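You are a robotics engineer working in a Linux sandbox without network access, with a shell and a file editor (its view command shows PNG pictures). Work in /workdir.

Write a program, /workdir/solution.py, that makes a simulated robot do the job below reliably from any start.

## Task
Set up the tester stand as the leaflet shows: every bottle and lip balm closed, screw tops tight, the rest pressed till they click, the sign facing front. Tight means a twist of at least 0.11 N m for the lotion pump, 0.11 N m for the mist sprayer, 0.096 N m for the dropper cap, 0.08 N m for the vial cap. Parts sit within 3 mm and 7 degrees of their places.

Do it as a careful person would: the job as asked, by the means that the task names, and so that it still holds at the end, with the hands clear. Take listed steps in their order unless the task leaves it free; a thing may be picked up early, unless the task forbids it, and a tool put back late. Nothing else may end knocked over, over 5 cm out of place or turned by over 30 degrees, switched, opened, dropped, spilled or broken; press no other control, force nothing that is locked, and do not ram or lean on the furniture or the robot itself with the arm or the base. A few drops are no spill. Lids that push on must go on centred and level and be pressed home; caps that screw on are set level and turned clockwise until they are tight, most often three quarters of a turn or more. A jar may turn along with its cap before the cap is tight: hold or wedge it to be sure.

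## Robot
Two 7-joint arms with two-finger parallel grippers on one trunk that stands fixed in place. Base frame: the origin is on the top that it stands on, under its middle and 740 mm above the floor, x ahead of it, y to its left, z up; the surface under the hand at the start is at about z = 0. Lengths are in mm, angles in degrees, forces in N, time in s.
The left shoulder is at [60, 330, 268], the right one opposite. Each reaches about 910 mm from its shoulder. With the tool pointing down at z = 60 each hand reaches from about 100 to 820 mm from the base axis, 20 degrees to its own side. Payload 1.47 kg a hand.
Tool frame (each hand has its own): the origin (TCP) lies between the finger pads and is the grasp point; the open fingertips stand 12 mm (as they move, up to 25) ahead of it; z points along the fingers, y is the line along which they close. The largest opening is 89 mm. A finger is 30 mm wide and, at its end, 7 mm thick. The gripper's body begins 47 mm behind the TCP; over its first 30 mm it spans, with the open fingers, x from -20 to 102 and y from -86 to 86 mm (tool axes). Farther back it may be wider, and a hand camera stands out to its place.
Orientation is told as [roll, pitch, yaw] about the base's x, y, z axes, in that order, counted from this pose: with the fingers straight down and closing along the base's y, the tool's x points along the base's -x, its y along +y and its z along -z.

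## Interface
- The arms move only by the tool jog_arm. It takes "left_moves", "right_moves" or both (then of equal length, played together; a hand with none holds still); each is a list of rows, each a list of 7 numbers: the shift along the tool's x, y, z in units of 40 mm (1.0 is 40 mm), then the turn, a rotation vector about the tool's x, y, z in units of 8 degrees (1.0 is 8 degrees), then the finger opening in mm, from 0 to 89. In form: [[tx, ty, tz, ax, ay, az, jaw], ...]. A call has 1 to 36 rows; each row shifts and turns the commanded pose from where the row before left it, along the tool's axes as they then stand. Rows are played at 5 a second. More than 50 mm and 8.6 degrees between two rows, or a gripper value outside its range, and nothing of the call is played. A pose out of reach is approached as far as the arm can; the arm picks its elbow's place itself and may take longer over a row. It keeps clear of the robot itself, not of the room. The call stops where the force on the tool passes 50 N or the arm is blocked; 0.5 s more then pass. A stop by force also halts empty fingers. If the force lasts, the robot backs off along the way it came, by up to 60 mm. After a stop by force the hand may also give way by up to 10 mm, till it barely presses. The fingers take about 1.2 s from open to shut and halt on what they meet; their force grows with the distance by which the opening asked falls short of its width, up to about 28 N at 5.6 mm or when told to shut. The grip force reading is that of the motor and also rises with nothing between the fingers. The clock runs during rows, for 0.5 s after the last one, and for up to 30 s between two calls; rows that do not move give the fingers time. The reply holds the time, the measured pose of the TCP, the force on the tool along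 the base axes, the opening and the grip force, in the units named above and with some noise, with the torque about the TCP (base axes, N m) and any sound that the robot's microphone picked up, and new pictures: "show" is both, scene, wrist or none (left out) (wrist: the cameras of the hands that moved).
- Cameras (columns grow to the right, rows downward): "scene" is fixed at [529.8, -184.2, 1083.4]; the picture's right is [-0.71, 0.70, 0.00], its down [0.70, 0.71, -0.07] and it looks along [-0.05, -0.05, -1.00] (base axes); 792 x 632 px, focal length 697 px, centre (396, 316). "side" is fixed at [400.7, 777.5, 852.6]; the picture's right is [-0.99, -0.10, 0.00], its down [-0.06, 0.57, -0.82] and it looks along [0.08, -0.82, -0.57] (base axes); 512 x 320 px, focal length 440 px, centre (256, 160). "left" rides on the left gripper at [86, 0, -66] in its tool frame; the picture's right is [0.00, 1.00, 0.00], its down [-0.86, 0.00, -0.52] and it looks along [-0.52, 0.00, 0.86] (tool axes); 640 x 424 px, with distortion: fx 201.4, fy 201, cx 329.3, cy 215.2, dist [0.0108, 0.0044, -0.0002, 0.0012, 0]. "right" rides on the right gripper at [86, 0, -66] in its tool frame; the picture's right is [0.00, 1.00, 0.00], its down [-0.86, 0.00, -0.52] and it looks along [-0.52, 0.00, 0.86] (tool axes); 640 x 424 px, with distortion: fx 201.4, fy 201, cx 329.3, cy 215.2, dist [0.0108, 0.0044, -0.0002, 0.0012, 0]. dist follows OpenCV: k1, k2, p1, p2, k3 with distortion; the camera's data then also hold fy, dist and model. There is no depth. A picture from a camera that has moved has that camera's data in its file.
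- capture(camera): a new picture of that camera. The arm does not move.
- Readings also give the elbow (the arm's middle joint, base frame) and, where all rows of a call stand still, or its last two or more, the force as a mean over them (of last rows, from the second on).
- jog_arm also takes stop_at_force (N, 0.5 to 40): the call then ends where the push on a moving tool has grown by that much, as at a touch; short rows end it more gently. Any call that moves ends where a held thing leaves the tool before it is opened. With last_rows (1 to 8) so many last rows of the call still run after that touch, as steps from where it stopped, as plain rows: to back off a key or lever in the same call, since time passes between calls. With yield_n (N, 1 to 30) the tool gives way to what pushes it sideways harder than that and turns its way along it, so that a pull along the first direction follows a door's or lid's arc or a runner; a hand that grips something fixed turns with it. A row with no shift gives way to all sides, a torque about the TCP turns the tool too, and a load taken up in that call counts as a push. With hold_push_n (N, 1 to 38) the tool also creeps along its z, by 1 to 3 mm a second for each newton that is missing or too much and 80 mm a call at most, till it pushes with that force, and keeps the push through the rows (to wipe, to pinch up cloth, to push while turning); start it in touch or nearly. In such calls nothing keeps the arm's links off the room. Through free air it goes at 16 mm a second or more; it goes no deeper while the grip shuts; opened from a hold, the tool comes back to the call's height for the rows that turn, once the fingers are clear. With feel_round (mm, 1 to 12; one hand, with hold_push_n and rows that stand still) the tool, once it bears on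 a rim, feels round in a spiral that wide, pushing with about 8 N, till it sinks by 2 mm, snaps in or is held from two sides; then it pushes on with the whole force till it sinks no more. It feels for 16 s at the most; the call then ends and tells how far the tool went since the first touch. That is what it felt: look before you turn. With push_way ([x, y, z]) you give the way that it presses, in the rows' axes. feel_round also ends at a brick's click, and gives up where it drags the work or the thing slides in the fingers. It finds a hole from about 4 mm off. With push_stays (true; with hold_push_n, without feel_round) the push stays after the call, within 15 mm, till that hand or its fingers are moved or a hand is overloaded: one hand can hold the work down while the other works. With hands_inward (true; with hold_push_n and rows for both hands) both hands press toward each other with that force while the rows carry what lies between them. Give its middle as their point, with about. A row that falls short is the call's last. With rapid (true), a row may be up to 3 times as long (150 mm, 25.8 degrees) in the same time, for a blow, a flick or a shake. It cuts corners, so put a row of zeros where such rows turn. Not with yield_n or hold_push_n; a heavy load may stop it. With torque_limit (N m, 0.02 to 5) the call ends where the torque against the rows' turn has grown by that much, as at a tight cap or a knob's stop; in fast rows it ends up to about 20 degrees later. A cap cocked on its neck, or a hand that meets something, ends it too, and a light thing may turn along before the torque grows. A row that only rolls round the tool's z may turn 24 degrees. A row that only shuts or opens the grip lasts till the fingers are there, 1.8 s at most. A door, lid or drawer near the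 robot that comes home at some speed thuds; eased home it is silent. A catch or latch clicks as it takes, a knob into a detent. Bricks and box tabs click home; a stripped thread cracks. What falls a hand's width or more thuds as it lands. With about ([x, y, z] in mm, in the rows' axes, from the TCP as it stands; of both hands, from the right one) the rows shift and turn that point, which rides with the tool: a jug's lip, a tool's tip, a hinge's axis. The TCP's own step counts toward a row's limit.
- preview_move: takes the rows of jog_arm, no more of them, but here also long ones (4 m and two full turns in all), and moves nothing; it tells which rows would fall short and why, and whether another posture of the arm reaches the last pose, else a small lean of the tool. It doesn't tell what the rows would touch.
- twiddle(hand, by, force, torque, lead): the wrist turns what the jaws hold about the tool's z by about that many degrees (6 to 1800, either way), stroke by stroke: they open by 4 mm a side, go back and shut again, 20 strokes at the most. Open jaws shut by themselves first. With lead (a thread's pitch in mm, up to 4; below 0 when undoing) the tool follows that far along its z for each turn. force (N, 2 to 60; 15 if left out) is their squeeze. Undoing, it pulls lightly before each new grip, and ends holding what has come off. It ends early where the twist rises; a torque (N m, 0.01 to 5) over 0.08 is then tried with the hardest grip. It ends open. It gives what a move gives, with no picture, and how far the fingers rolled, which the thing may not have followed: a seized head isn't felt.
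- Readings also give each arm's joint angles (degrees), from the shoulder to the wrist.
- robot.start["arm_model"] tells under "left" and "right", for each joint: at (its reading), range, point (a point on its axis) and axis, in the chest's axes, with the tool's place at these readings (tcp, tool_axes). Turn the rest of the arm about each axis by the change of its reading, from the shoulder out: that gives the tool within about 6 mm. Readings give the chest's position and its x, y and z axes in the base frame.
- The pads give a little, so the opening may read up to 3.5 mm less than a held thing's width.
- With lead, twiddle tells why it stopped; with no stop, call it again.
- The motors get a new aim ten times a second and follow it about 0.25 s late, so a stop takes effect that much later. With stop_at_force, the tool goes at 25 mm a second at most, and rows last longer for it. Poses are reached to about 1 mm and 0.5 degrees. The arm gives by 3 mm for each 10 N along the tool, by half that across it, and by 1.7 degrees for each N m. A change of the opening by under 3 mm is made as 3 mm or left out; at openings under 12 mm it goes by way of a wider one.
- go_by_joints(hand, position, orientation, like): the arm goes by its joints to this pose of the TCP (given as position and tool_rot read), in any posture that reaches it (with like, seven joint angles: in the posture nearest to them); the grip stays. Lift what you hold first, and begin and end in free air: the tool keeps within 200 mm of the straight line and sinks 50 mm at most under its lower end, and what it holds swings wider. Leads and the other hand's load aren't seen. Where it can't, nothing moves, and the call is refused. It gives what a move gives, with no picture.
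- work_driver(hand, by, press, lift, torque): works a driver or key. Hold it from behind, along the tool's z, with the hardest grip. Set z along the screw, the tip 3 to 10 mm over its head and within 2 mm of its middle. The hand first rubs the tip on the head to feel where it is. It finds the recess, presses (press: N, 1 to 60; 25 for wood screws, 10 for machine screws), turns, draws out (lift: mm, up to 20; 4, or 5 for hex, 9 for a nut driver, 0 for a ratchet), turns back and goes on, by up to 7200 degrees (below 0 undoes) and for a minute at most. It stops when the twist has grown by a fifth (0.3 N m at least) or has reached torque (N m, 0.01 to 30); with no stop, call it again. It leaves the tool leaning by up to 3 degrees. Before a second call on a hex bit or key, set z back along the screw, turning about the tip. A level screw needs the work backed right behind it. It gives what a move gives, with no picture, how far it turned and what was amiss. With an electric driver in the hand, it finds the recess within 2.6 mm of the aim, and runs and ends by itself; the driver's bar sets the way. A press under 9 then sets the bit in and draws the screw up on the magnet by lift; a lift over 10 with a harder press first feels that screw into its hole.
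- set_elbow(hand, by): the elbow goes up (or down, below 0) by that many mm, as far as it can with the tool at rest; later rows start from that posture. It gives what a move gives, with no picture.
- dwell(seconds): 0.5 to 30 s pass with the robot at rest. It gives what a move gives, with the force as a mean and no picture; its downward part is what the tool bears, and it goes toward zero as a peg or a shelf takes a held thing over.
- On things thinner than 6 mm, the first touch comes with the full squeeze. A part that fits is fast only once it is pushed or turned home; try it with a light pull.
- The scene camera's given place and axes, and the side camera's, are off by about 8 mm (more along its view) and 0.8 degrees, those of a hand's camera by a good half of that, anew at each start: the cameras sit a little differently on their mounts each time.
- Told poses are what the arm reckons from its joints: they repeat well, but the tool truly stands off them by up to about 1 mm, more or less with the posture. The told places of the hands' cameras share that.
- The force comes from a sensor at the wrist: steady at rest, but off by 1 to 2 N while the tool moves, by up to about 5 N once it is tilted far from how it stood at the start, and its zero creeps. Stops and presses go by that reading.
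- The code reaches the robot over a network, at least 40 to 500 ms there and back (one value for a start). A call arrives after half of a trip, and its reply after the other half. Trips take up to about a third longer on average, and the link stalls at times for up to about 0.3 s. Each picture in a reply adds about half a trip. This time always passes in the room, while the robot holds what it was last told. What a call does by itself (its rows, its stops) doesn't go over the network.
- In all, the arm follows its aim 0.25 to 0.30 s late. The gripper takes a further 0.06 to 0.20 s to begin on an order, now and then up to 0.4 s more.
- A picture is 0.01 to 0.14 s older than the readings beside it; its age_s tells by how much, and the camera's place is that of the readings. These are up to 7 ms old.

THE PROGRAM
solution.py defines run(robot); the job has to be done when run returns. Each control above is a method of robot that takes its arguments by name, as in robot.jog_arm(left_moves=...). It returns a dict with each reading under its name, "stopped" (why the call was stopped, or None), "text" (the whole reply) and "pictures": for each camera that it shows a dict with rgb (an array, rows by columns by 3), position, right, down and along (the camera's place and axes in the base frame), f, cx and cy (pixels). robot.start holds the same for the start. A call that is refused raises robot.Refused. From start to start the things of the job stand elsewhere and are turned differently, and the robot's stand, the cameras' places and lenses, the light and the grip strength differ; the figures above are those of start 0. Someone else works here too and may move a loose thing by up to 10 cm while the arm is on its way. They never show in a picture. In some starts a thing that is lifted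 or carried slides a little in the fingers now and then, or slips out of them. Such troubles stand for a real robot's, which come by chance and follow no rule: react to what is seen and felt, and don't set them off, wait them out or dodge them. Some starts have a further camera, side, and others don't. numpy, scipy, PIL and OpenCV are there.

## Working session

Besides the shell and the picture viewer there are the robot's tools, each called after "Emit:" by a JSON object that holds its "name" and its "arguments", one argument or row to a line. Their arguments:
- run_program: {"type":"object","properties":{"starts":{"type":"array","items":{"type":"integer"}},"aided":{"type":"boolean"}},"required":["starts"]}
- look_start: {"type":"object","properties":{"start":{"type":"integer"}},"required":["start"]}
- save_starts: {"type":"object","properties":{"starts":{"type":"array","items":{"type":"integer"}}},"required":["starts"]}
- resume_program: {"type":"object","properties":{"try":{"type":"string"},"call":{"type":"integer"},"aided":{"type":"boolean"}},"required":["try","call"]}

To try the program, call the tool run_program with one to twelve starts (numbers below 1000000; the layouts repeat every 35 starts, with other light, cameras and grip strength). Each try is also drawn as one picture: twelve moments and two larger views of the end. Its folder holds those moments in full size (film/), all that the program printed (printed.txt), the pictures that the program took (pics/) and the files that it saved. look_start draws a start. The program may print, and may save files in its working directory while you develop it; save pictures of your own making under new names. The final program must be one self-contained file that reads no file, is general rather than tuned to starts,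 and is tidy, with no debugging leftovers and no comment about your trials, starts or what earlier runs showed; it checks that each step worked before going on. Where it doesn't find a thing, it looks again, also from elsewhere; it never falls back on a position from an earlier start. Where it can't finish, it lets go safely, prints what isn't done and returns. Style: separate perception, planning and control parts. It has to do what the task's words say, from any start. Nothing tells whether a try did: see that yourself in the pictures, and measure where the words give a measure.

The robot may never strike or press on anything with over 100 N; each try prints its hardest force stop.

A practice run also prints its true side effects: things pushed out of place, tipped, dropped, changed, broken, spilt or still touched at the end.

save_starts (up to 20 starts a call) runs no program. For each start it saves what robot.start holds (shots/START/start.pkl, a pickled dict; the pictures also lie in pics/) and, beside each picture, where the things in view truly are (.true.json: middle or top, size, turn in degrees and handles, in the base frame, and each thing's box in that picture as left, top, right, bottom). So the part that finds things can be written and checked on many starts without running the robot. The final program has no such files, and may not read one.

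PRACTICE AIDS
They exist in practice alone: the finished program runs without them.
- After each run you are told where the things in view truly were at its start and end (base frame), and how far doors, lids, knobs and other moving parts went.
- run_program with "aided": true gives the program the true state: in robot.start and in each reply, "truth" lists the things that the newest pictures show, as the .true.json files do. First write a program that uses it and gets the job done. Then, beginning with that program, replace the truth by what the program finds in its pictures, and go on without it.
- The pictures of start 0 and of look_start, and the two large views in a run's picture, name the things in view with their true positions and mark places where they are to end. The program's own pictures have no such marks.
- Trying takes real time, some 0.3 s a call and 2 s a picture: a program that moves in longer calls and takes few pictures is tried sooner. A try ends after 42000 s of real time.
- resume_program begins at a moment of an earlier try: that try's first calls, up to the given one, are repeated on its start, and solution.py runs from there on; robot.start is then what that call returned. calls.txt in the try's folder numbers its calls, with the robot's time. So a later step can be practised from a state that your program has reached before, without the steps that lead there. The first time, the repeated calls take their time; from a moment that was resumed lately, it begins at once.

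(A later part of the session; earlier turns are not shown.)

Emit:
{"name": "run_program", "arguments": {
  "starts": [1,2,3,4,5,8]
}}

```text
start 1: the program ran to its end; ended at 486 s after 245 calls; force stops 0; side effects: testers dropper is still touched; picture: runs/024_start1/film.png
truly, at the start (base frame, mm): lotion bottle middle [572.0, -481.0, 53.0], turned 48.0 degrees; mist bottle middle [605.0, -541.0, 48.0], turned 135.0 degrees; serum bottle middle [647.0, -583.0, 40.0], turned 135.0 degrees; scent vial middle [668.0, -475.0, 40.0], turned 114.0 degrees; lip balm tube middle [549.0, -530.0, 38.0], turned -104.0 degrees; lip balm tube middle [714.0, -407.0, 38.0], turned -67.0 degrees; lip balm tube middle [703.0, -564.0, 38.0], turned 72.0 degrees; lip balm tube middle [553.0, -609.0, 8.0], turned -46.0 degrees; header sign middle [396.0, -382.0, 63.0], turned 135.0 degrees; lotion pump middle [385.0, -3.0, 22.0], turned -147.0 degrees; wide clear cover middle [417.0, -101.0, 22.0], turned 180.0 degrees; mist sprayer middle [239.0, -182.0, 60.0], turned 135.0 degrees; slim clear cover middle [295.0, 59.0, 11.0], turned 150.0 degrees; dropper cap middle [112.0, -154.0, 12.0], turned -102.0 degrees; roller insert middle [165.0, -122.0, 15.0], turned -119.0 degrees; vial cap middle [166.0, -6.0, 11.0], turned 112.0 degrees
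truly, at the end (base frame, mm): lotion bottle middle [572.0, -481.0, 53.0], turned 48.0 degrees; mist bottle middle [485.0, -326.0, 74.0], turned 134.0 degrees; serum bottle middle [441.0, -280.0, 66.0], turned -155.0 degrees; scent vial middle [400.0, -239.0, 66.0], turned 134.0 degrees; lip balm tube middle [549.0, -530.0, 38.0], turned -104.0 degrees; lip balm tube middle [714.0, -407.0, 38.0], turned -67.0 degrees; lip balm tube middle [703.0, -564.0, 38.0], turned 72.0 degrees; lip balm tube middle [553.0, -609.0, 8.0], turned -46.0 degrees; header sign middle [396.0, -382.0, 63.0], turned 135.0 degrees; lotion pump middle [385.0, -3.0, 22.0], turned -147.0 degrees; wide clear cover middle [417.0, -101.0, 22.0], turned 180.0 degrees; mist sprayer middle [485.0, -326.0, 92.0], turned -179.0 degrees; slim clear cover middle [295.0, 59.0, 11.0], turned 150.0 degrees; dropper cap middle [111.0, -154.0, 63.0], turned 113.0 degrees; roller insert middle [165.0, -122.0, 15.0], turned -119.0 degrees; vial cap middle [166.0, -6.0, 11.0], turned 112.0 degrees
 the lotion bottle to its place.
Trouble: no way is found to bring the lotion bottle to its place.
Trouble: no way is found to bring the lotion bottle to its place.
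Trouble: no way is found to bring the lotion bottle to its place.
Trouble: there is no room for the fingers at the dropper cap.
Trouble: the right arm finds no free way.
Putting down: the right arm finds no free way.
Giving up: the right arm finds no free way.
Putting down: the right arm finds no free way.
Not done: lotion bottle, lotion pump, dropper cap, roller insert, wide cover, slim cover, vial cap, pink tube, yellow tube, green tube, purple tube, pink cap, yellow cap, green cap, purple cap, sign.
CPU 130 WALL 699 calls 245

start 2: the program ran to its end; ended at 77 s after 37 calls; force stops 0; side effects: none; picture: runs/024_start2/film.png
truly, at the start (base frame, mm): lotion bottle middle [591.0, -527.0, 53.0], turned 135.0 degrees; mist bottle middle [640.0, -576.0, 48.0], turned 135.0 degrees; serum bottle middle [752.0, -669.0, 14.0], turned -131.0 degrees; scent vial middle [725.0, -341.0, 40.0], turned -158.0 degrees; lip balm tube middle [790.0, -427.0, 38.0], turned -138.0 degrees; lip balm tube middle [678.0, -540.0, 38.0], turned 177.0 degrees; lip balm tube middle [651.0, -631.0, 38.0], turned 179.0 degrees; lip balm tube middle [676.0, -663.0, 38.0], turned -127.0 degrees; header sign middle [432.0, -417.0, 63.0], turned 135.0 degrees; lotion pump middle [299.0, -148.0, 22.0], turned 25.0 degrees; wide clear cover middle [458.0, -99.0, 22.0], turned 171.0 degrees; mist sprayer middle [274.0, -218.0, 60.0], turned 135.0 degrees; slim clear cover middle [373.0, -186.0, 19.0], turned -134.0 degrees; dropper cap middle [352.0, -44.0, 20.0], turned -82.0 degrees; roller insert middle [166.0, -149.0, 8.0], turned -14.0 degrees; vial cap middle [336.0, 49.0, 11.0], turned 147.0 degrees
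truly, at the end (base frame, mm): lotion bottle middle [591.0, -527.0, 53.0], turned 135.0 degrees; mist bottle middle [640.0, -576.0, 48.0], turned 135.0 degrees; serum bottle middle [752.0, -669.0, 14.0], turned -131.0 degrees; scent vial middle [725.0, -341.0, 40.0], turned -158.0 degrees; lip balm tube middle [790.0, -427.0, 38.0], turned -138.0 degrees; lip balm tube middle [678.0, -540.0, 38.0], turned 177.0 degrees; lip balm tube middle [651.0, -631.0, 38.0], turned 179.0 degrees; lip balm tube middle [676.0, -663.0, 38.0], turned -127.0 degrees; header sign middle [432.0, -417.0, 63.0], turned 135.0 degrees; lotion pump middle [299.0, -148.0, 22.0], turned 25.0 degrees; wide clear cover middle [458.0, -99.0, 22.0], turned 171.0 degrees; mist sprayer middle [274.0, -218.0, 60.0], turned 135.0 degrees; slim clear cover middle [373.0, -186.0, 19.0], turned -134.0 degrees; dropper cap middle [352.0, -44.0, 20.0], turned -82.0 degrees; roller insert middle [166.0, -149.0, 8.0], turned -14.0 degrees; vial cap middle [336.0, 49.0, 11.0], turned 147.0 degrees
Giving up: the stand and the leaflet cannot be measured.
Not done: lotion bottle, mist bottle, serum bottle, scent vial, lotion pump, mist sprayer, dropper cap, roller insert, wide cover, slim cover, vial cap, pink tube, yellow tube, green tube, purple tube, pink cap, yellow cap, green cap, purple cap, sign.
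CPU 49 WALL 159 calls 37

start 3: the program ran to its end; ended at 1025 s after 648 calls; force stops 0; side effects: none; picture: runs/024_start3/film.png
truly, at the start (base frame, mm): lotion bottle middle [591.0, -513.0, 53.0], turned 64.0 degrees; mist bottle middle [640.0, -576.0, 48.0], turned 135.0 degrees; serum bottle middle [683.0, -618.0, 40.0], turned 135.0 degrees; scent vial middle [680.0, -287.0, 40.0], turned -40.0 degrees; lip balm tube middle [785.0, -490.0, 38.0], turned 141.0 degrees; lip balm tube middle [509.0, -505.0, 38.0], turned 83.0 degrees; lip balm tube middle [784.0, -541.0, 38.0], turned -19.0 degrees; lip balm tube middle [798.0, -400.0, 38.0], turned 156.0 degrees; header sign middle [432.0, -417.0, 63.0], turned 135.0 degrees; lotion pump middle [151.0, -186.0, 14.0], turned -84.0 degrees; wide clear cover middle [312.0, -244.0, 22.0], turned 58.0 degrees; mist sprayer middle [274.0, -218.0, 60.0], turned 135.0 degrees; slim clear cover middle [337.0, -19.0, 19.0], turned 95.0 degrees; dropper cap middle [456.0, -68.0, 20.0], turned -17.0 degrees; roller insert middle [236.0, -191.0, 16.0], turned 40.0 degrees; vial cap middle [250.0, -304.0, 11.0], turned 3.0 degrees
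truly, at the end (base frame, mm): lotion bottle middle [731.0, -357.0, 53.0], turned 66.0 degrees; mist bottle middle [577.0, -552.0, 48.0], turned 136.0 degrees; serum bottle middle [585.0, -199.0, 40.0], turned 143.0 degrees; scent vial middle [647.0, -259.0, 40.0], turned -80.0 degrees; lip balm tube middle [840.0, -483.0, 38.0], turned 117.0 degrees; lip balm tube middle [653.0, -601.0, 38.0], turned 15.0 degrees; lip balm tube middle [784.0, -541.0, 38.0], turned -19.0 degrees; lip balm tube middle [798.0, -400.0, 38.0], turned 156.0 degrees; header sign middle [432.0, -417.0, 63.0], turned 135.0 degrees; lotion pump middle [151.0, -186.0, 14.0], turned -84.0 degrees; wide clear cover middle [312.0, -244.0, 22.0], turned 58.0 degrees; mist sprayer middle [274.0, -218.0, 60.0], turned 135.0 degrees; slim clear cover middle [339.0, -19.0, 19.0], turned -2.0 degrees; dropper cap middle [450.0, -87.0, 20.0], turned -106.0 degrees; roller insert middle [239.0, -194.0, 16.0], turned -48.0 degrees; vial cap middle [250.0, -304.0, 11.0], turned 3.0 degrees
t vial is not to be found.
Trouble: the scent vial is no longer where it was.
Trouble: the stand is not where it was.
Trouble: the stand is not where it was.
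Trouble: the stand is not where it was.
Trouble: the pink tube is no longer where it was.
Trouble: the pink tube is no longer where it was.
Trouble: the pink tube is no longer where it was.
Trouble: the stand is not where it was.
Trouble: the yellow tube is not to be found.
Trouble: the yellow tube is not to be found.
A view is left out: the right arm finds no free way.
A view is left out: the right arm finds no free way.
A view is left out: the right arm finds no free way.
Traceback (most recent call last):
CPU 171 WALL 1065 calls 648

start 4: the program ran to its end; ended at 127 s after 51 calls; force stops 0; side effects: none; picture: runs/024_start4/film.png
truly, at the start (base frame, mm): lotion bottle middle [568.0, -521.0, 53.0], turned 78.0 degrees; mist bottle middle [640.0, -576.0, 48.0], turned 135.0 degrees; serum bottle middle [704.0, -648.0, 40.0], turned -51.0 degrees; scent vial middle [682.0, -477.0, 40.0], turned -150.0 degrees; lip balm tube middle [600.0, -207.0, 38.0], turned 133.0 degrees; lip balm tube middle [756.0, -588.0, 38.0], turned -126.0 degrees; lip balm tube middle [652.0, -532.0, 38.0], turned -114.0 degrees; lip balm tube middle [696.0, -593.0, 38.0], turned -53.0 degrees; header sign middle [431.0, -417.0, 63.0], turned 135.0 degrees; lotion pump middle [212.0, -254.0, 22.0], turned -128.0 degrees; wide clear cover middle [344.0, 1.0, 22.0], turned 116.0 degrees; mist sprayer middle [274.0, -218.0, 60.0], turned 135.0 degrees; slim clear cover middle [416.0, -26.0, 19.0], turned -85.0 degrees; dropper cap middle [470.0, -127.0, 20.0], turned -56.0 degrees; roller insert middle [345.0, -155.0, 16.0], turned 56.0 degrees; vial cap middle [194.0, -182.0, 19.0], turned 13.0 degrees
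truly, at the end (base frame, mm): lotion bottle middle [568.0, -521.0, 53.0], turned 78.0 degrees; mist bottle middle [640.0, -576.0, 48.0], turned 135.0 degrees; serum bottle middle [704.0, -648.0, 40.0], turned -51.0 degrees; scent vial middle [682.0, -477.0, 40.0], turned -150.0 degrees; lip balm tube middle [600.0, -207.0, 38.0], turned 133.0 degrees; lip balm tube middle [756.0, -588.0, 38.0], turned -126.0 degrees; lip balm tube middle [652.0, -532.0, 38.0], turned -114.0 degrees; lip balm tube middle [696.0, -593.0, 38.0], turned -53.0 degrees; header sign middle [431.0, -417.0, 63.0], turned 135.0 degrees; lotion pump middle [212.0, -254.0, 22.0], turned -128.0 degrees; wide clear cover middle [344.0, 1.0, 22.0], turned 116.0 degrees; mist sprayer middle [274.0, -218.0, 60.0], turned 135.0 degrees; slim clear cover middle [416.0, -26.0, 19.0], turned -85.0 degrees; dropper cap middle [470.0, -127.0, 20.0], turned -56.0 degrees; roller insert middle [345.0, -155.0, 16.0], turned 56.0 degrees; vial cap middle [194.0, -182.0, 19.0], turned 13.0 degrees
A view is left out: the right arm finds no free way.
A view is left out: the right arm finds no free way.
A view is left out: the right arm finds no free way.
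Traceback (most recent call last):
CPU 53 WALL 202 calls 51

start 5: the program ran to its end; ended at 458 s after 257 calls; force stops 0; side effects: none; picture: runs/024_start5/film.png
truly, at the start (base frame, mm): lotion bottle middle [590.0, -527.0, 53.0], turned 135.0 degrees; mist bottle middle [640.0, -576.0, 48.0], turned 135.0 degrees; serum bottle middle [693.0, -611.0, 40.0], turned 14.0 degrees; scent vial middle [834.0, -572.0, 10.0], turned -131.0 degrees; lip balm tube middle [798.0, -442.0, 38.0], turned 29.0 degrees; lip balm tube middle [620.0, -653.0, 30.0], turned 87.0 degrees; lip balm tube middle [766.0, -612.0, 30.0], turned 140.0 degrees; lip balm tube middle [716.0, -359.0, 38.0], turned -141.0 degrees; header sign middle [431.0, -417.0, 63.0], turned 135.0 degrees; lotion pump middle [307.0, -41.0, 13.0], turned 80.0 degrees; wide clear cover middle [195.0, -84.0, 14.0], turned -169.0 degrees; mist sprayer middle [274.0, -218.0, 60.0], turned 135.0 degrees; slim clear cover middle [377.0, -32.0, 19.0], turned -31.0 degrees; dropper cap middle [297.0, -296.0, 20.0], turned 16.0 degrees; roller insert middle [212.0, -139.0, 15.0], turned -61.0 degrees; vial cap middle [270.0, -172.0, 19.0], turned -121.0 degrees
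truly, at the end (base frame, mm): lotion bottle middle [626.0, -547.0, 28.0], turned 90.0 degrees; mist bottle middle [521.0, -360.0, 74.0], turned -155.0 degrees; serum bottle middle [476.0, -316.0, 66.0], turned 45.0 degrees; scent vial middle [435.0, -274.0, 66.0], turned 119.0 degrees; lip balm tube middle [798.0, -442.0, 38.0], turned 29.0 degrees; lip balm tube middle [620.0, -653.0, 30.0], turned 87.0 degrees; lip balm tube middle [766.0, -612.0, 30.0], turned 140.0 degrees; lip balm tube middle [716.0, -358.0, 38.0], turned -141.0 degrees; header sign middle [431.0, -417.0, 63.0], turned 135.0 degrees; lotion pump middle [602.0, -547.0, 28.0], turned 90.0 degrees; wide clear cover middle [195.0, -84.0, 14.0], turned -169.0 degrees; mist sprayer middle [274.0, -218.0, 60.0], turned 135.0 degrees; slim clear cover middle [377.0, -31.0, 19.0], turned -31.0 degrees; dropper cap middle [297.0, -296.0, 20.0], turned 16.0 degrees; roller insert middle [212.0, -139.0, 15.0], turned -61.0 degrees; vial cap middle [270.0, -172.0, 19.0], turned -121.0 degrees
Trouble: the right hand did not get where it was sent (it fell short).
Trouble: the lotion pump does not go into its place.
A view is left out: the right arm finds no free way.
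A view is left out: the right arm finds no free way.
A view is left out: the right arm finds no free way.
Traceback (most recent call last):
CPU 66 WALL 684 calls 257

start 8: the program ran to its end; ended at 324 s after 199 calls; force stops 0; side effects: testers lotion pump is still touched; picture: runs/024_start8/film.png
truly, at the start (base frame, mm): lotion bottle middle [591.0, -527.0, 53.0], turned 135.0 degrees; mist bottle middle [640.0, -593.0, 48.0], turned 46.0 degrees; serum bottle middle [683.0, -618.0, 40.0], turned 135.0 degrees; scent vial middle [772.0, -476.0, 40.0], turned 158.0 degrees; lip balm tube middle [622.0, -442.0, 38.0], turned -37.0 degrees; lip balm tube middle [656.0, -276.0, 38.0], turned 83.0 degrees; lip balm tube middle [794.0, -400.0, 38.0], turned 4.0 degrees; lip balm tube middle [724.0, -371.0, 38.0], turned -23.0 degrees; header sign middle [432.0, -417.0, 63.0], turned 135.0 degrees; lotion pump middle [270.0, -320.0, 14.0], turned 10.0 degrees; wide clear cover middle [480.0, -135.0, 22.0], turned -132.0 degrees; mist sprayer middle [274.0, -218.0, 60.0], turned 135.0 degrees; slim clear cover middle [374.0, 2.0, 19.0], turned -12.0 degrees; dropper cap middle [186.0, -244.0, 12.0], turned 169.0 degrees; roller insert middle [145.0, -131.0, 8.0], turned 126.0 degrees; vial cap middle [433.0, -65.0, 19.0], turned 115.0 degrees
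truly, at the end (base frame, mm): lotion bottle middle [570.0, -409.0, 79.0], turned 135.0 degrees; mist bottle middle [520.0, -361.0, 74.0], turned 68.0 degrees; serum bottle middle [476.0, -316.0, 66.0], turned 163.0 degrees; scent vial middle [435.0, -275.0, 66.0], turned 128.0 degrees; lip balm tube middle [622.0, -442.0, 38.0], turned -37.0 degrees; lip balm tube middle [656.0, -276.0, 38.0], turned 83.0 degrees; lip balm tube middle [794.0, -400.0, 38.0], turned 4.0 degrees; lip balm tube middle [723.0, -371.0, 38.0], turned -23.0 degrees; header sign middle [431.0, -417.0, 63.0], turned 135.0 degrees; lotion pump middle [523.0, -96.0, 324.0], turned -158.0 degrees; wide clear cover middle [480.0, -135.0, 22.0], turned -132.0 degrees; mist sprayer middle [274.0, -218.0, 60.0], turned 135.0 degrees; slim clear cover middle [374.0, 0.0, 19.0], turned -98.0 degrees; dropper cap middle [186.0, -244.0, 12.0], turned 169.0 degrees; roller insert middle [145.0, -131.0, 8.0], turned 126.0 degrees; vial cap middle [431.0, -66.0, 19.0], turned -157.0 degrees
Trouble: the right arm finds no free way.
Putting down: the right arm finds no free way.
Giving up: the right arm finds no free way.
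Putting down: the right arm finds no free way.
Not done: lotion pump, mist sprayer, dropper cap, roller insert, wide cover, slim cover, vial cap, pink tube, yellow tube, green tube, purple tube, pink cap, yellow cap, green cap, purple cap, sign.
CPU 59 WALL 488 calls 199
```

```bash
cd /workdir/runs; for s in 1 2 3 4; do echo "=== $s"; grep -v '^#' 024_start$s/out.txt | cut -c1-420 | head -60; done
```

```text
=== 1
CALIBRATE 0.84 [ 480.5 -296.5   -0.1] [-2.98, 0.52, 5.96, 0.01, 0.3, 0.13, -0.28, -0.93, -0.44, -0.05] [-3.78, 0.49, 4.51, -0.01, -0.09, -0.11, -0.77, -0.8, -1.36, -0.16]
SURVEY set() {'sign': [-0.0, 120.0, 106.0, np.int64(0), 1], 'dropper cap': [358.0, 167.0, 12.0, np.int64(-102), 90], 'lotion pump': [253.0, -136.0, 22.0, np.int64(-56), 90], 'mist bottle': [-260.0, 85.0, 57.0, np.int64(0), 0], 'wide cover': [184.0, -93.0, 21.0, np.int64(0), 0], 'pink cap': [280.0, 44.0, 17.0, np.int64(0), 0], 'mist sprayer': [252.0, 90.0, 78.0, np.int64(0), 0], 'slim cover': [384.0, -121.0, 11.0, np.
CALIBRATE 0.81 [ 480.4 -296.7   -0.2] [-2.84, 0.54, 5.79, -0.01, 0.29, 0.14, -0.21, -0.79, -0.24, -0.01] [-3.77, 0.78, 3.78, 0.17, 0.01, -0.11, -0.32, -0.6, -1.77, -0.13]
STEP lotion bottle
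LOCATE lotion bottle set() [162.8 282.8  20. ] [  0.5 -11.2  -1.8] h-145 t90
Trouble: no way is found to bring the lotion bottle to its place.
STEP lotion bottle
LOCATE lotion bottle set() [165.3 280.4  20. ] [-0.1  3.5 -0. ] h-143 t90
Trouble: no way is found to bring the lotion bottle to its place.
STEP lotion bottle
LOCATE lotion bottle set() [164.3 293.3  20. ] [-8.4 -9.9  0. ] h-144 t90
Trouble: no way is found to bring the lotion bottle to its place.
STEP lotion bottle
LOCATE lotion bottle set() [164.1 279.5  20. ] [ 9.9  9.7 -0. ] h-145 t90
Trouble: no way is found to bring the lotion bottle to its place.
STEP lotion bottle
LOCATE lotion bottle set() [164.  276.9  20. ] [1.9 1.7 0. ] h-145 t90
Trouble: no way is found to bring the lotion bottle to its place.
STEP mist bottle
LOCATE mist bottle set() [-259.8   85.    56.7] [-0.4  0.2 -0.2] h123 t0
PLAN mist bottle 1.2 right [-0.1  0.  61.4] (-55, 0, 52, 0.4) (-45, 0, 52, 0.8)
SIGHT mist bottle 0.82 0.82 n174 d0.42 [-0.1 -0.4 -0. ]
SIGHT mist bottle 0.83 0.82 n257 d0.29 [-0.   0.  -0.5]
HOLD 0.60 n233 d0.33 [-1.  -0.5 -0. ] 0.1
HOLD 0.75 n464 d0.20 [ 0.1 -0.  -0.2] 0.3
STAND 0.84 [-0.2  0.1  0.3]
INSERT mist bottle [0. 0. 0.] gap 4.6 foot 38.6
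SEATED mist bottle 0.85 n136 d0.46 [-0.6 -0.5 -0.1] [-24.   17.2  33.9]
STEP serum bottle
LOCATE serum bottle set() [-320.5   83.9   42.8] [0.5 0.9 0.2] h177 t0
PLAN serum bottle 1.8 right [ 0.1  0.  49.3] (-115, 0, 46, 0.6) (-45, 0, 46, 1.3)
SIGHT serum bottle 0.81 0.81 n159 d0.44 [-0.5  0.1 -0.2]
SIGHT serum bottle 0.77 0.73 n216 d0.35 [-0.5  0.1 -0.3]
HOLD 0.59 n204 d0.32 [-0.4 -0.2 -0.1] 0.2
HOLD 0.58 n412 d0.24 [ 0.1 -0.1  0. ] 0.3
STAND 0.85 [-0.2  0.1 -0.1]
INSERT serum bottle [0. 0. 0.] gap 12.8 foot 46.7
INSERT serum bottle [0.9 0.  0. ] gap 14.2 foot 48.1
INSERT serum bottle [-0.9  0.   0. ] gap -0.3 foot 33.6
SEATED serum bottle 0.74 n124 d0.49 [ 0.2 -0.4  0. ] [39.6 16.5 34. ]
STEP scent vial
LOCATE scent vial set() [-259.    -6.8   46.6] [-0.4  0.3  0. ] h47 t0
PLAN scent vial 2.0 right [-0.1  0.  52. ] (-105, 0, 39, 0.6) (-85, 0, 39, 1.4)
SIGHT scent vial 0.82 0.83 n154 d0.44 [0.2 0.1 0. ]
SIGHT scent vial 0.72 0.70 n210 d0.37 [-0.2  0.2  0. ]
HOLD 0.72 n208 d0.34 [-0.4 -0.5  0.1] 0.1
HOLD 0.71 n409 d0.24 [0.1 0.  0.3] 0.3
STAND 0.86 [ 0.3  0.1 -0. ]
INSERT scent vial [0. 0. 0.] gap -0.8 foot 33.2
SEATED scent vial 0.81 n121 d0.48 [ 0.1  0.5 -0. ] [98.3 16.  34. ]
STEP mist sprayer
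LOCATE mist sprayer set() [251.6  90.   77.4] [ 0.2 -0.1 -0. ] h-90 t0
PLAN mist sprayer 4.1 right [38.6 -0.1 76.2] (-95, -25, 42, 1.5) (-45, -25, 42, 1.0)
SIGHT mist sprayer 0.78 0.82 n170 d0.46 [-0.3  0.4 -0.2]
SIGHT mist sprayer 0.78 0.79 n251 d0.25 [-0.4 -0.5 -0.5]
HOLD 0.68 n356 d0.35 [-0.1 -1.  -0.1] 0.1
HOLD 0.66 n678 d0.20 [0.1 0.3 0.1] 0.1
SEATED mist bottle 0.86 n263 d0.34 [0.1 0.6 0.1] [-23.6  16.9  34.1]
INSERT mist sprayer [0. 0. 0.] gap -1.4 foot 48.6
SEATED mist sprayer 0.81 n232 d0.44 [-0.3  0.3 -0.1] [-23.1  16.9  49.9]
=== 2
CALIBRATE 0.16 [ 515.5 -345.9    0. ] [-1.12, -1.2, 1.94, -0.09, 0.06, 0.07, -0.03, 0.77, -0.44, 0.07] [-0.4, 1.59, 0.53, -0.04, 0.16, 0.26, 0.2, 0.77, 0.5, 0.07]
SURVEY {'mist bottle'} {'sign': [6.0, 99.0, 105.0, np.int64(0), 0], 'lotion bottle': [-183.0, 65.0, 65.0, np.int64(0), 0], 'lotion pump': [286.0, 34.0, 21.0, np.int64(-133), 90], 'dropper cap': [316.0, -96.0, 19.0, np.int64(-84), 90], 'pink tube': [-254.0, -144.0, 44.0, np.int64(0), 0], 'scent vial': [-141.0, -154.0, 47.0, np.int64(0), 0], 'yellow cap': [208.0, -75.0, 17.0, np.int64(0), 0], 'roller insert': [376.0, 1
CALIBRATE 0.18 [ 513.4 -344.6    0.1] [-1.83, -1.71, -0.35, -0.09, 0.57, 0.24, -0.05, 0.52, -1.05, 0.21] [-0.69, 0.89, 1.52, -0.27, 0.28, 0.31, 0.04, 0.1, 1.3, -0.06]
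SURVEY set() {'sign': [4.0, 99.0, 105.0, np.int64(0), 0], 'lotion bottle': [-185.0, 64.0, 65.0, np.int64(0), 0], 'lotion pump': [283.0, 33.0, 21.0, np.int64(-133), 90], 'dropper cap': [313.0, -96.0, 19.0, np.int64(-84), 90], 'pink tube': [-256.0, -145.0, 44.0, np.int64(0), 0], 'scent vial': [-143.0, -155.0, 47.0, np.int64(0), 0], 'yellow cap': [205.0, -75.0, 17.0, np.int64(0), 0], 'roller insert': [374.0, 101.0, 7.0,
Giving up: the stand and the leaflet cannot be measured.
Not done: lotion bottle, mist bottle, serum bottle, scent vial, lotion pump, mist sprayer, dropper cap, roller insert, wide cover, slim cover, vial cap, pink tube, yellow tube, green tube, purple tube, pink cap, yellow cap, green cap, purple cap, sign.
CPU 49 WALL 159 calls 37
=== 3
CALIBRATE 0.40 [ 517.2 -333.8   -0.1] [-1.67, 1.13, -4.47, -0.28, 0.49, 0.16, -0.74, 0.74, -1.1, -0.02] [-1.74, -0.66, -0.34, -0.12, -0.45, 0.12, 0.17, -0.94, 0.14, -0.16]
SURVEY set() {'sign': [7.0, 120.0, 106.0, np.int64(0), 1], 'lotion pump': [381.0, 140.0, 14.0, np.int64(96), 90], 'mist bottle': [-262.0, 89.0, 57.0, np.int64(0), 0], 'pink cap': [400.0, 64.0, 9.0, np.int64(0), 0], 'dropper cap': [222.0, -149.0, 20.0, np.int64(-14), 90], 'roller insert': [298.0, 98.0, 16.0, np.int64(21), 73], 'green cap': [224.0, 36.0, 17.0, np.int64(0), 0], 'purple cap': [309.0, -80.0, 17.0, np.int6
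CALIBRATE 0.33 [ 517.1 -333.6   -0.3] [-1.77, 1.02, -4.46, -0.3, 0.49, 0.17, -0.64, 0.52, -1.15, -0.02] [-1.48, -1.04, -0.29, -0.19, -0.42, 0.24, -0.03, -0.41, -0.53, -0.07]
STEP lotion bottle
LOCATE lotion bottle set() [-178.2   80.7   65.2] [-9.2 -3.4 -0. ] h-104 t0
PLAN lotion bottle 1.6 right [-0.3  0.1 68.9] (-255, 0, 58, 1.0) (-275, 0, 58, 0.6)
SIGHT lotion bottle 0.67 0.72 n186 d0.45 [-0.4  1.9 -0.1]
SIGHT lotion bottle 0.60 0.54 n282 d0.34 [ 0.1 -0.3 -0.4]
HOLD 0.27 n278 d0.38 [ 0.3 -0.1  0. ] 0.2
HOLD 0.31 n555 d0.24 [-0.1 -0.1 -0.1] 0.0
STAND 0.29 [-0.7  0.5 -0.5]
Trouble: the stand is not where it was.
STEP lotion bottle
LOCATE lotion bottle {'scent vial', 'purple tube'} [-163.7 -134.4   64.7] [-1.6 -0.1  0. ] h-13 t0
PLAN lotion bottle 1.5 right [-0.  -0.3 68.9] (-65, 0, 58, 0.6) (-75, 0, 58, 0.9)
SIGHT lotion bottle 0.26 0.26 n187 d0.45 [0.3 0.5 0. ]
Trouble: the lotion bottle is no longer where it was.
STEP lotion bottle
LOCATE lotion bottle {'green tube'} [-161.2 -135.2   64.6] [-1.2  2.4 -0.1] h-16 t0
PLAN lotion bottle 1.5 right [-0.3 -0.3 68.9] (-105, 0, 58, 0.6) (-105, 0, 58, 0.9)
SIGHT lotion bottle 0.23 0.23 n188 d0.46 [-0.6  0.2 -0. ]
Trouble: the lotion bottle is no longer where it was.
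STEP lotion bottle
LOCATE lotion bottle {'pink tube', 'purple tube', 'scent vial'} [-163.4 -134.    64.2] [ 0.7 -2.4 -0.4] h-16 t1
PLAN lotion bottle 1.5 right [-0.2 -0.5 68.9] (-85, 0, 58, 0.6) (-85, 0, 58, 0.9)
SIGHT lotion bottle 0.25 0.27 n187 d0.47 [ 1.1 -0.2 -0. ]
Trouble: the lotion bottle is no longer where it was.
STEP lotion bottle
LOCATE lotion bottle {'scent vial', 'purple tube'} [-163.7 -144.8   64.9] [7.8 7.5 0.7] h161 t0
PLAN lotion bottle 1.6 right [-0.2  0.3 68.9] (-35, 0, 58, 0.6) (-35, 0, 58, 1.0)
SIGHT lotion bottle 0.79 0.78 n187 d0.43 [ 1.2 -0.3 -0.2]
SIGHT lotion bottle 0.49 0.46 n283 d0.35 [-0.8  0.4  0. ]
HOLD 0.22 n278 d0.37 [ 0.  -0.1  0. ] 0.2
HOLD 0.24 n558 d0.24 [ 0. -0.  0.] 0.1
STAND 0.24 [-0.2  0.1 -0.4]
Trouble: the stand is not where it was.
STEP mist bottle
LOCATE mist bottle {'scent vial', 'mist bottle'} [-255.4   91.4   57.5] [0. 0. 0.] h-54 t0
LOCATE mist bottle set() [-259.8   91.2   56.8] [-9.  -6.8  0. ] h-85 t0
PLAN mist bottle 1.9 right [ 0.   0.1 61.4] (45, 0, 52, 1.0) (-285, 0, 52, 0.9)
SIGHT mist bottle 0.22 0.25 n171 d0.47 [-0.3  0.7 -0. ]
Trouble: the mist bottle is no longer where it was.
STEP mist bottle
LOCATE mist bottle {'serum bottle', 'mist bottle'} [-259.8   91.2   56.8] [0. 0. 0.] h-85 t0
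LOCATE mist bottle {'serum bottle'} [-263.1   79.7   57. ] [4.9 5.8 0.3] h76 t0
PLAN mist bottle 1.6 right [-0.2 -0.  61.4] (-55, 0, 52, 0.6) (-15, 0, 52, 1.0)
SIGHT mist bottle 0.53 0.54 n170 d0.44 [-1.1  1.2 -0. ]
SIGHT mist bottle 0.49 0.43 n247 d0.38 [-0.6 -0.1 -0.2]
HOLD 0.28 n228 d0.39 [-0.1  0.1  0. ] 0.5
HOLD 0.30 n458 d0.25 [ 0.  -0.1  0.1] 0.1
STAND 0.18 [ 0.   0.5 -0.1]
Trouble: the stand is not where it was.
STEP mist bottle
LOCATE mist bottle {'green tube'} [-198.   119.2   56.7] [-5.2 -8.1 -0.2] h99 t0
PLAN mist bottle 1.8 right [-0.  -0.2 61.4] (45, 0, 52, 1.0) (-265, 0, 52, 0.8)
SIGHT mist bottle 0.19 0.20 n171 d0.47 [ 0.3  0.4 -0. ]
Trouble: the mist bottle is no longer where it was.
STEP mist bottle
LOCATE mist bottle {'green tube', 'serum bottle'} [-199.9  104.7   57.1] [11.5  8.9  0.4] h-122 t0
PLAN mist bottle 1.3 right [ 0.  -0.1 61.4] (-135, 0, 52, 0.6) (-115, 0, 52, 0.7)
=== 4
CALIBRATE 0.46 [ 508.3 -324.7   -0.1] [1.8, 0.22, -0.32, 0.21, -0.12, -0.25, -0.04, -0.14, 0.18, -0.07] [-2.17, -1.82, 7.71, 0.16, -0.23, 0.24, -0.5, -0.24, -1.05, -0.33]
SURVEY {'mist sprayer'} {'sign': [-11.0, 120.0, 106.0, np.int64(0), 0], 'mist bottle': [-271.0, 85.0, 57.0, np.int64(0), 0], 'pink tube': [18.0, -148.0, 44.0, np.int64(0), 0], 'dropper cap': [159.0, -112.0, 20.0, np.int64(-57), 90], 'scent vial': [-230.0, -15.0, 47.0, np.int64(0), 0], 'lotion pump': [259.0, 136.0, 21.0, np.int64(47), 90], 'purple tube': [-322.0, 57.0, 44.0, np.int64(0), 0], 'roller insert': [233.0, -
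CALIBRATE 0.75 [ 516.2 -332.5   -0.1] [2.64, 0.53, -2.68, 0.13, -0.12, -0.17, -0.04, -0.01, -0.32, 0.18] [-1.96, -1.63, 7.51, 0.24, -0.31, 0.22, -0.46, -0.13, -0.88, -0.14]
SURVEY set() {'sign': [0.0, 120.0, 106.0, np.int64(0), 0], 'mist bottle': [-260.0, 85.0, 57.0, np.int64(0), 0], 'pink tube': [29.0, -148.0, 44.0, np.int64(0), 0], 'dropper cap': [170.0, -112.0, 20.0, np.int64(-57), 90], 'scent vial': [-219.0, -15.0, 47.0, np.int64(0), 0], 'lotion pump': [270.0, 136.0, 21.0, np.int64(47), 90], 'purple tube': [-311.0, 57.0, 44.0, np.int64(0), 0], 'roller insert': [244.0, -5.0, 15.0, np
CALIBRATE 0.74 [ 516.2 -332.2   -0.6] [2.29, 0.13, -2.53, -0.08, -0.04, -0.17, -0.1, -0.48, 0.09, 0.21] [-1.86, -1.56, 7.26, 0.23, -0.31, 0.21, -0.11, -0.05, -1.03, -0.03]
STEP lotion bottle
LOCATE lotion bottle {'lotion bottle'} [ 26.4 280.   20.4] [0. 0. 0.] h-41 t90
A view is left out: the right arm finds no free way.
A view is left out: the right arm finds no free way.
A view is left out: the right arm finds no free way.
Traceback (most recent call last):
  File "solution.py", line 2711, in run
    _run(r)
    ~~~~^^^
  File "solution.py", line 2691, in run
    job.carry_out()
    ~~~~~~~~~~~~~^^
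  File "solution.py", line 2684, in carry_out
    self.do_step(name)
    ~~~~~~~~~~~~^^^^^^
  File "solution.py", line 2672, in do_step
    self.fetch_and_set(name)
    ~~~~~~~~~~~~~~~~~~^^^^^^
  File "solution.py", line 2627, in fetch_and_set
    self.scout.locate(rig.right, name)
    ~~~~~~~~~~~~~~~~~^^^^^^^^^^^^^^^^^
  File "solution.py", line 2308, in locate
    self.search([name])
    ~~~~~~~~~~~^^^^^^^^
  File "solution.py", line 2300, in search
    self.find(self.look_down(hand, centre + ring(70, MAT_TOP, 3)), [name], centre, 160)
    ~~~~~~~~~^^^^^^^^^^^^^^^^^^^^^^^^^^^^^^^^^^^^^^^^^^^^^^^^^^^^^^^^^^^^^^^^^^^^^^^^^^
  File "solution.py", line 2276, in find
    take_stock(views, world, [name for name in wanted if name != "sign"], centre, radius)
    ~~~~~~~~~~^^^^^^^^^^^^^^^^^^^^^^^^^^^^^^^^^^^^^^^^^^^^^^^^^^^^^^^^^^^^^^^^^^^^^^^^^^^
  File "solution.py", line 1353, in take_stock
    sighting = search.climb(KINDS[name], world.middle(name), world.parts[name][:3, 2])
  File "solution.py", line 1226, in climb
    return self.sighting(kind, x[:3], direction(x[3], x[4]))
           ~~~~~~~~~~~~~^^^^^^^^^^^^^^^^^^^^^^^^^^^^^^^^^^^^
  File "solution.py", line 1167, in sighting
    return Sighting(kind, middle, axis, *[self.support(kind, middle, axis, in_view)[0] for in_view in (False, True)])
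                                          ~~~~~~~~~~~~~~~~~~~~~~~~~~~~~~~~~~~~~~~~~^^^
TypeError: 'int' object is not subscriptable
CPU 53 WALL 202 calls 51
```

```bash
cd /workdir/runs; echo "=== 1"; grep -v '^#' 024_start1/out.txt | cut -c1-200 | tail -n +51; for s in 5 8; do echo "=== $s"; grep -v '^#' 024_start$s/out.txt | grep -v -E '^(SIGHT|HOLD|  )'| cut -c1-200 | head -70; done
```

```text
=== 1
STEP mist sprayer
LOCATE mist sprayer set() [251.6  90.   77.4] [ 0.2 -0.1 -0. ] h-90 t0
PLAN mist sprayer 4.1 right [38.6 -0.1 76.2] (-95, -25, 42, 1.5) (-45, -25, 42, 1.0)
SIGHT mist sprayer 0.78 0.82 n170 d0.46 [-0.3  0.4 -0.2]
SIGHT mist sprayer 0.78 0.79 n251 d0.25 [-0.4 -0.5 -0.5]
HOLD 0.68 n356 d0.35 [-0.1 -1.  -0.1] 0.1
HOLD 0.66 n678 d0.20 [0.1 0.3 0.1] 0.1
SEATED mist bottle 0.86 n263 d0.34 [0.1 0.6 0.1] [-23.6  16.9  34.1]
INSERT mist sprayer [0. 0. 0.] gap -1.4 foot 48.6
SEATED mist sprayer 0.81 n232 d0.44 [-0.3  0.3 -0.1] [-23.1  16.9  49.9]
SEATED mist sprayer 0.76 n304 d0.41 [ 0.2 -0.5 -0. ] [-23.6  17.2  49.9]
SCREW mist sprayer 180 sunk 1.9 False
SCREW mist sprayer 360 sunk 4.0 False
SCREW mist sprayer 540 sunk 4.2 False
SCREW mist sprayer 719 sunk 6.3 False
SCREW mist sprayer 732 sunk 6.7 True
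STEP dropper cap
LOCATE dropper cap set() [356.7 166.9  11.5] [ 0.9 -0.5 -0.3] h-102 t90
PLAN dropper cap 22.8 right [52.1  0.  23.5] (-57, 5, 35, 14.4) (0, 5, 41, 1.3)
SIGHT dropper cap 0.74 0.70 n168 d0.47 [-0.4  0.5 -0.1]
SIGHT dropper cap 0.62 0.57 n189 d0.44 [-0.2  0.2 -0.2]
Trouble: there is no room for the fingers at the dropper cap.
STEP dropper cap
LOCATE dropper cap set() [357.1 167.1  11.4] [ 0.2 -0.6  0.2] h-102 t90
PLAN dropper cap 20.7 right [52.1  0.  23.5] (-57, 5, 35, 12.4) (-270, 5, 41, 1.9)
SIGHT dropper cap 0.79 0.76 n169 d0.46 [-0.1  0.5 -0.1]
SIGHT dropper cap 0.77 0.72 n187 d0.43 [-0.2 -0.3 -0.2]
HOLD 0.70 n167 d0.37 [-0.2 -0.1  0. ] 0.3
Trouble: the right arm finds no free way.
Putting down: the right arm finds no free way.
Giving up: the right arm finds no free way.
Putting down: the right arm finds no free way.
Not done: lotion bottle, lotion pump, dropper cap, roller insert, wide cover, slim cover, vial cap, pink tube, yellow tube, green tube, purple tube, pink cap, yellow cap, green cap, purple cap, sign.
CPU 130 WALL 699 calls 245
=== 5
CALIBRATE 0.68 [ 516.5 -332.6   -0.1] [0.24, 1.02, -3.41, 0.05, -0.29, 0.4, -0.06, 1.38, 0.34, 0.09] [-1.86, -7.41, 3.98, -0.14, 0.17, 0.23, -0.61, -0.39, 0.02, -0.06]
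SURVEY set() {'sign': [0.0, 120.0, 105.0, np.int64(0), 1], 'lotion bottle': [-190.0, 85.0, 65.0, np.int64(0), 0], 'mist bottle': [-260.0, 85.0, 57.0, np.int64(0), 0], 'pink tube': [-277.0, -122.0, 44.
CALIBRATE 0.74 [ 516.7 -333.2   -0.3] [0.25, 0.9, -4.22, 0.04, -0.24, 0.45, -0.03, 2.09, 0.69, 0.23] [-1.84, -8.08, 4.09, -0.09, 0.23, 0.22, -0.48, -0.11, -0.24, -0.12]
STEP lotion bottle
LOCATE lotion bottle set() [-189.9   84.9   65.3] [ 0.1 -0.3 -0.1] h157 t0
PLAN lotion bottle 1.6 right [-0.1 -0.2 68.9] (-285, 0, 58, 1.0) (-295, 0, 58, 0.6)
Trouble: the right hand did not get where it was sent (it fell short).
STEP lotion bottle
LOCATE lotion bottle set() [ -75.6 -148.6   65.1] [ -0.7  -1.2 -15.7] h-55 t0
PLAN lotion bottle 1.7 right [ 0.   0.1 68.9] (-285, 0, 58, 1.0) (-295, 0, 58, 0.6)
STAND 0.78 [ 0.  0. -0.]
INSERT lotion bottle [0. 0. 0.] gap 0.2 foot 33.9
SEATED lotion bottle 0.92 n154 d0.44 [-0.2 -0.2  0.1] [-92.   16.7  34.1]
STEP mist bottle
LOCATE mist bottle set() [-260.2   84.9   56.8] [ 0.5 -0.3 -0.7] h151 t0
PLAN mist bottle 1.6 right [ 0.1  0.1 61.4] (-115, 0, 52, 0.6) (-45, 0, 52, 1.1)
STAND 0.81 [0.4 0.2 0.1]
INSERT mist bottle [0. 0. 0.] gap -0.5 foot 33.3
SEATED mist bottle 0.88 n139 d0.46 [-0.2  0.2 -0.1] [-23.7  16.4  33.9]
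STEP serum bottle
LOCATE serum bottle set() [-322.    72.4   42.9] [ 0.7  0.  -0.3] h115 t0
PLAN serum bottle 2.6 right [-0.1  0.1 49.3] (-65, 0, 46, 1.1) (-35, 0, 46, 1.4)
STAND 0.82 [0.2 0.1 0.2]
INSERT serum bottle [0. 0. 0.] gap 12.8 foot 46.7
INSERT serum bottle [0.9 0.  0. ] gap 14.1 foot 48.0
INSERT serum bottle [-0.9  0.   0. ] gap 12.8 foot 46.7
INSERT serum bottle [0.5 0.8 0. ] gap 13.1 foot 47.0
INSERT serum bottle [-0.5 -0.8  0. ] gap 13.5 foot 47.4
INSERT serum bottle [-0.4  0.8  0. ] gap -0.3 foot 33.6
SEATED serum bottle 0.84 n123 d0.50 [-0.5  0.1 -0.1] [40.5 16.7 33.9]
STEP scent vial
LOCATE scent vial set() [-397.   -54.8   10.3] [10.5 -8.6 -1.5] h-39 t90
PLAN scent vial 15.9 right [-35.3   0.    4. ] (-174, 30, 39, 3.7) (-270, 30, 39, 1.1)
LOCATE scent vial set() [-238.3   95.7   17.9] [-1.2  1.  -0.3] h-134 t90
PLAN scent vial 5.7 right [-39.9   0.   27.3] (-269, -10, 39, 0.5) (-235, 80, 39, 3.1)
STAND 0.73 [-0.6 -0.1 -0.2]
INSERT scent vial [0. 0. 0.] gap -0.9 foot 32.9
SEATED scent vial 0.70 n112 d0.43 [-0.   0.   0.1] [98.  16.4 34.1]
STEP lotion pump
LOCATE lotion pump {'wide cover'} [373.7 -44.9  13.1] [ 0.7 -0.3 -0.9] h170 t91
PLAN lotion pump 6.2 right [-81.9   0.   40.3] (35, -16, 45, 1.2) (-205, 75, 45, 2.0)
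SEATED lotion bottle 0.90 n235 d0.39 [0.4 1.4 0. ] [-91.5  15.5  34. ]
INSERT lotion pump [0. 0. 0.] gap 4.1 foot 52.1
INSERT lotion pump [0.9 0.  0. ] gap 3.8 foot 51.7
INSERT lotion pump [-0.9  0.   0. ] gap 4.0 foot 52.1
INSERT lotion pump [0.5 0.8 0. ] gap 4.2 foot 52.2
INSERT lotion pump [-0.5 -0.8  0. ] gap 4.1 foot 52.1
INSERT lotion pump [-0.4  0.8  0. ] gap 3.9 foot 51.9
INSERT lotion pump [ 0.5 -0.8  0. ] gap 3.9 foot 51.9
INSERT lotion pump [1.8 0.  0. ] gap 4.2 foot 52.1
INSERT lotion pump [1.5 1.1 0. ] gap 4.1 foot 52.1
INSERT lotion pump [0.6 1.7 0. ] gap 4.1 foot 52.2
INSERT lotion pump [-0.6  1.7  0. ] gap 3.9 foot 52.0
INSERT lotion pump [-1.5  1.1  0. ] gap 4.3 foot 52.4
INSERT lotion pump [-1.8  0.   0. ] gap 4.5 foot 52.4
INSERT lotion pump [-1.5 -1.1  0. ] gap 4.6 foot 52.5
INSERT lotion pump [-0.6 -1.7  0. ] gap 4.3 foot 52.2
INSERT lotion pump [ 0.6 -1.7  0. ] gap 4.2 foot 52.2
INSERT lotion pump [ 1.5 -1.1  0. ] gap 4.3 foot 52.3
Trouble: the lotion pump does not go into its place.
STEP lotion pump
LOCATE lotion pump {'wide cover', 'lotion pump'} [-194.3  109.6   28.6] [0. 0. 0.] h180 t90
A view is left out: the right arm finds no free way.
A view is left out: the right arm finds no free way.
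A view is left out: the right arm finds no free way.
Traceback (most recent call last):
TypeError: 'int' object is not subscriptable
CPU 66 WALL 684 calls 257
=== 8
CALIBRATE 0.78 [ 516.6 -333.    -0.2] [-3.73, 1.74, -0.74, 0.03, -0.22, -0.43, -0.63, 0.81, -1.35, -0.1] [-1.03, 0.99, 5.61, -0.31, 0.13, 0.03, -0.81, -0.23, -0.02, 0.02]
SURVEY set() {'sign': [-0.0, 119.0, 106.0, np.int64(0), 0], 'lotion bottle': [-190.0, 85.0, 65.0, np.int64(0), 0], 'dropper cap': [303.0, 176.0, 12.0, np.int64(169), 90], 'lotion pump': [196.0, 185.0,
CALIBRATE 0.75 [ 516.6 -332.6   -0.4] [-3.83, 1.47, -0.87, 0.01, -0.19, -0.43, -0.42, 0.75, -1.86, -0.14] [-0.93, 0.75, 5.34, -0.33, 0.15, 0.04, -0.46, 0.05, -0.59, -0.09]
STEP lotion bottle
LOCATE lotion bottle set() [-189.9   84.8   65.6] [-0.   0.7  0.3] h-161 t0
PLAN lotion bottle 1.5 right [-0.1 -0.  68.9] (-295, 0, 58, 1.0) (-295, 0, 58, 0.5)
STAND 0.72 [-0.2 -0.1 -0.3]
INSERT lotion bottle [0. 0. 0.] gap 0.5 foot 33.9
SEATED lotion bottle 0.84 n154 d0.43 [ 0.5 -0.   0.1] [-92.4  16.1  34.1]
STEP mist bottle
LOCATE mist bottle set() [-271.8   97.3   57.4] [ 0.   1.1 -0.1] h6 t0
PLAN mist bottle 1.6 right [ 0.  -0.1 61.4] (-25, 0, 52, 0.7) (-5, 0, 52, 0.9)
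STAND 0.83 [0.1 0.4 0.2]
INSERT mist bottle [0. 0. 0.] gap -0.3 foot 33.2
SEATED mist bottle 0.63 n138 d0.47 [-0.3 -0.9  0. ] [-24.4  17.2  34. ]
STEP serum bottle
LOCATE serum bottle set() [-320.9   84.5   43. ] [ 0.9  1.8 -0.4] h61 t0
PLAN serum bottle 2.3 right [-0.  -0.  49.3] (-65, 0, 46, 0.9) (-35, 0, 46, 1.4)
STAND 0.74 [ 0.4  0.  -0.1]
INSERT serum bottle [0. 0. 0.] gap 13.0 foot 46.5
INSERT serum bottle [0.9 0.  0. ] gap 14.0 foot 47.5
INSERT serum bottle [-0.9  0.   0. ] gap 13.0 foot 46.5
INSERT serum bottle [0.5 0.8 0. ] gap 14.0 foot 47.5
INSERT serum bottle [-0.5 -0.8  0. ] gap 13.0 foot 46.5
INSERT serum bottle [-0.4  0.8  0. ] gap 12.0 foot 45.5
INSERT serum bottle [ 0.5 -0.8  0. ] gap 14.0 foot 47.5
INSERT serum bottle [1.8 0.  0. ] gap 15.4 foot 48.9
INSERT serum bottle [1.5 1.1 0. ] gap 14.2 foot 47.7
INSERT serum bottle [0.6 1.7 0. ] gap 14.1 foot 47.6
INSERT serum bottle [-0.6  1.7  0. ] gap 13.5 foot 47.0
INSERT serum bottle [-1.5  1.1  0. ] gap 12.0 foot 45.5
INSERT serum bottle [-1.8  0.   0. ] gap -0.6 foot 32.9
SEATED serum bottle 0.57 n120 d0.49 [-0.3 -0.7  0. ] [39.7 17.1 34. ]
STEP scent vial
LOCATE scent vial set() [-283.3  -79.    47.2] [-0.3  1.1 -0.2] h-128 t0
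PLAN scent vial 3.6 right [ 6.8  0.1 51.4] (15, -10, 39, 1.6) (-15, -10, 39, 1.6)
STAND 0.73 [-0.1  0.1 -0.1]
INSERT scent vial [0. 0. 0.] gap 12.7 foot 46.1
INSERT scent vial [0.9 0.  0. ] gap 13.5 foot 46.9
INSERT scent vial [-0.9  0.   0. ] gap 12.3 foot 45.7
INSERT scent vial [0.5 0.8 0. ] gap 13.7 foot 47.0
INSERT scent vial [-0.5 -0.8  0. ] gap 13.7 foot 47.1
INSERT scent vial [-0.4  0.8  0. ] gap 12.9 foot 46.2
INSERT scent vial [ 0.5 -0.8  0. ] gap 14.0 foot 47.4
INSERT scent vial [1.8 0.  0. ] gap 15.1 foot 48.4
INSERT scent vial [1.5 1.1 0. ] gap 14.1 foot 47.5
INSERT scent vial [0.6 1.7 0. ] gap 14.1 foot 47.5
INSERT scent vial [-0.6  1.7  0. ] gap 12.9 foot 46.3
INSERT scent vial [-1.5  1.1  0. ] gap 12.2 foot 45.5
INSERT scent vial [-1.8  0.   0. ] gap -0.8 foot 32.6
SEATED scent vial 0.45 n127 d0.56 [-0.  -0.5  0. ] [97.7 16.8 34. ]
STEP lotion pump
LOCATE lotion pump set() [196.3 184.5  13.1] [ 0.4  0.8 -1.3] h-170 t91
PLAN lotion pump 18.7 right [76.7 -0.  24. ] (-125, 6, 45, 10.0) (-270, 5, 45, 2.7)
Trouble: the right arm finds no free way.
Putting down: the right arm finds no free way.
Giving up: the right arm finds no free way.
Putting down: the right arm finds no free way.
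Not done: lotion pump, mist sprayer, dropper cap, roller insert, wide cover, slim cover, vial cap, pink tube, yellow tube, green tube, purple tube, pink cap, yellow cap, green cap, purple cap, sign.
CPU 59 WALL 488 calls 199
```

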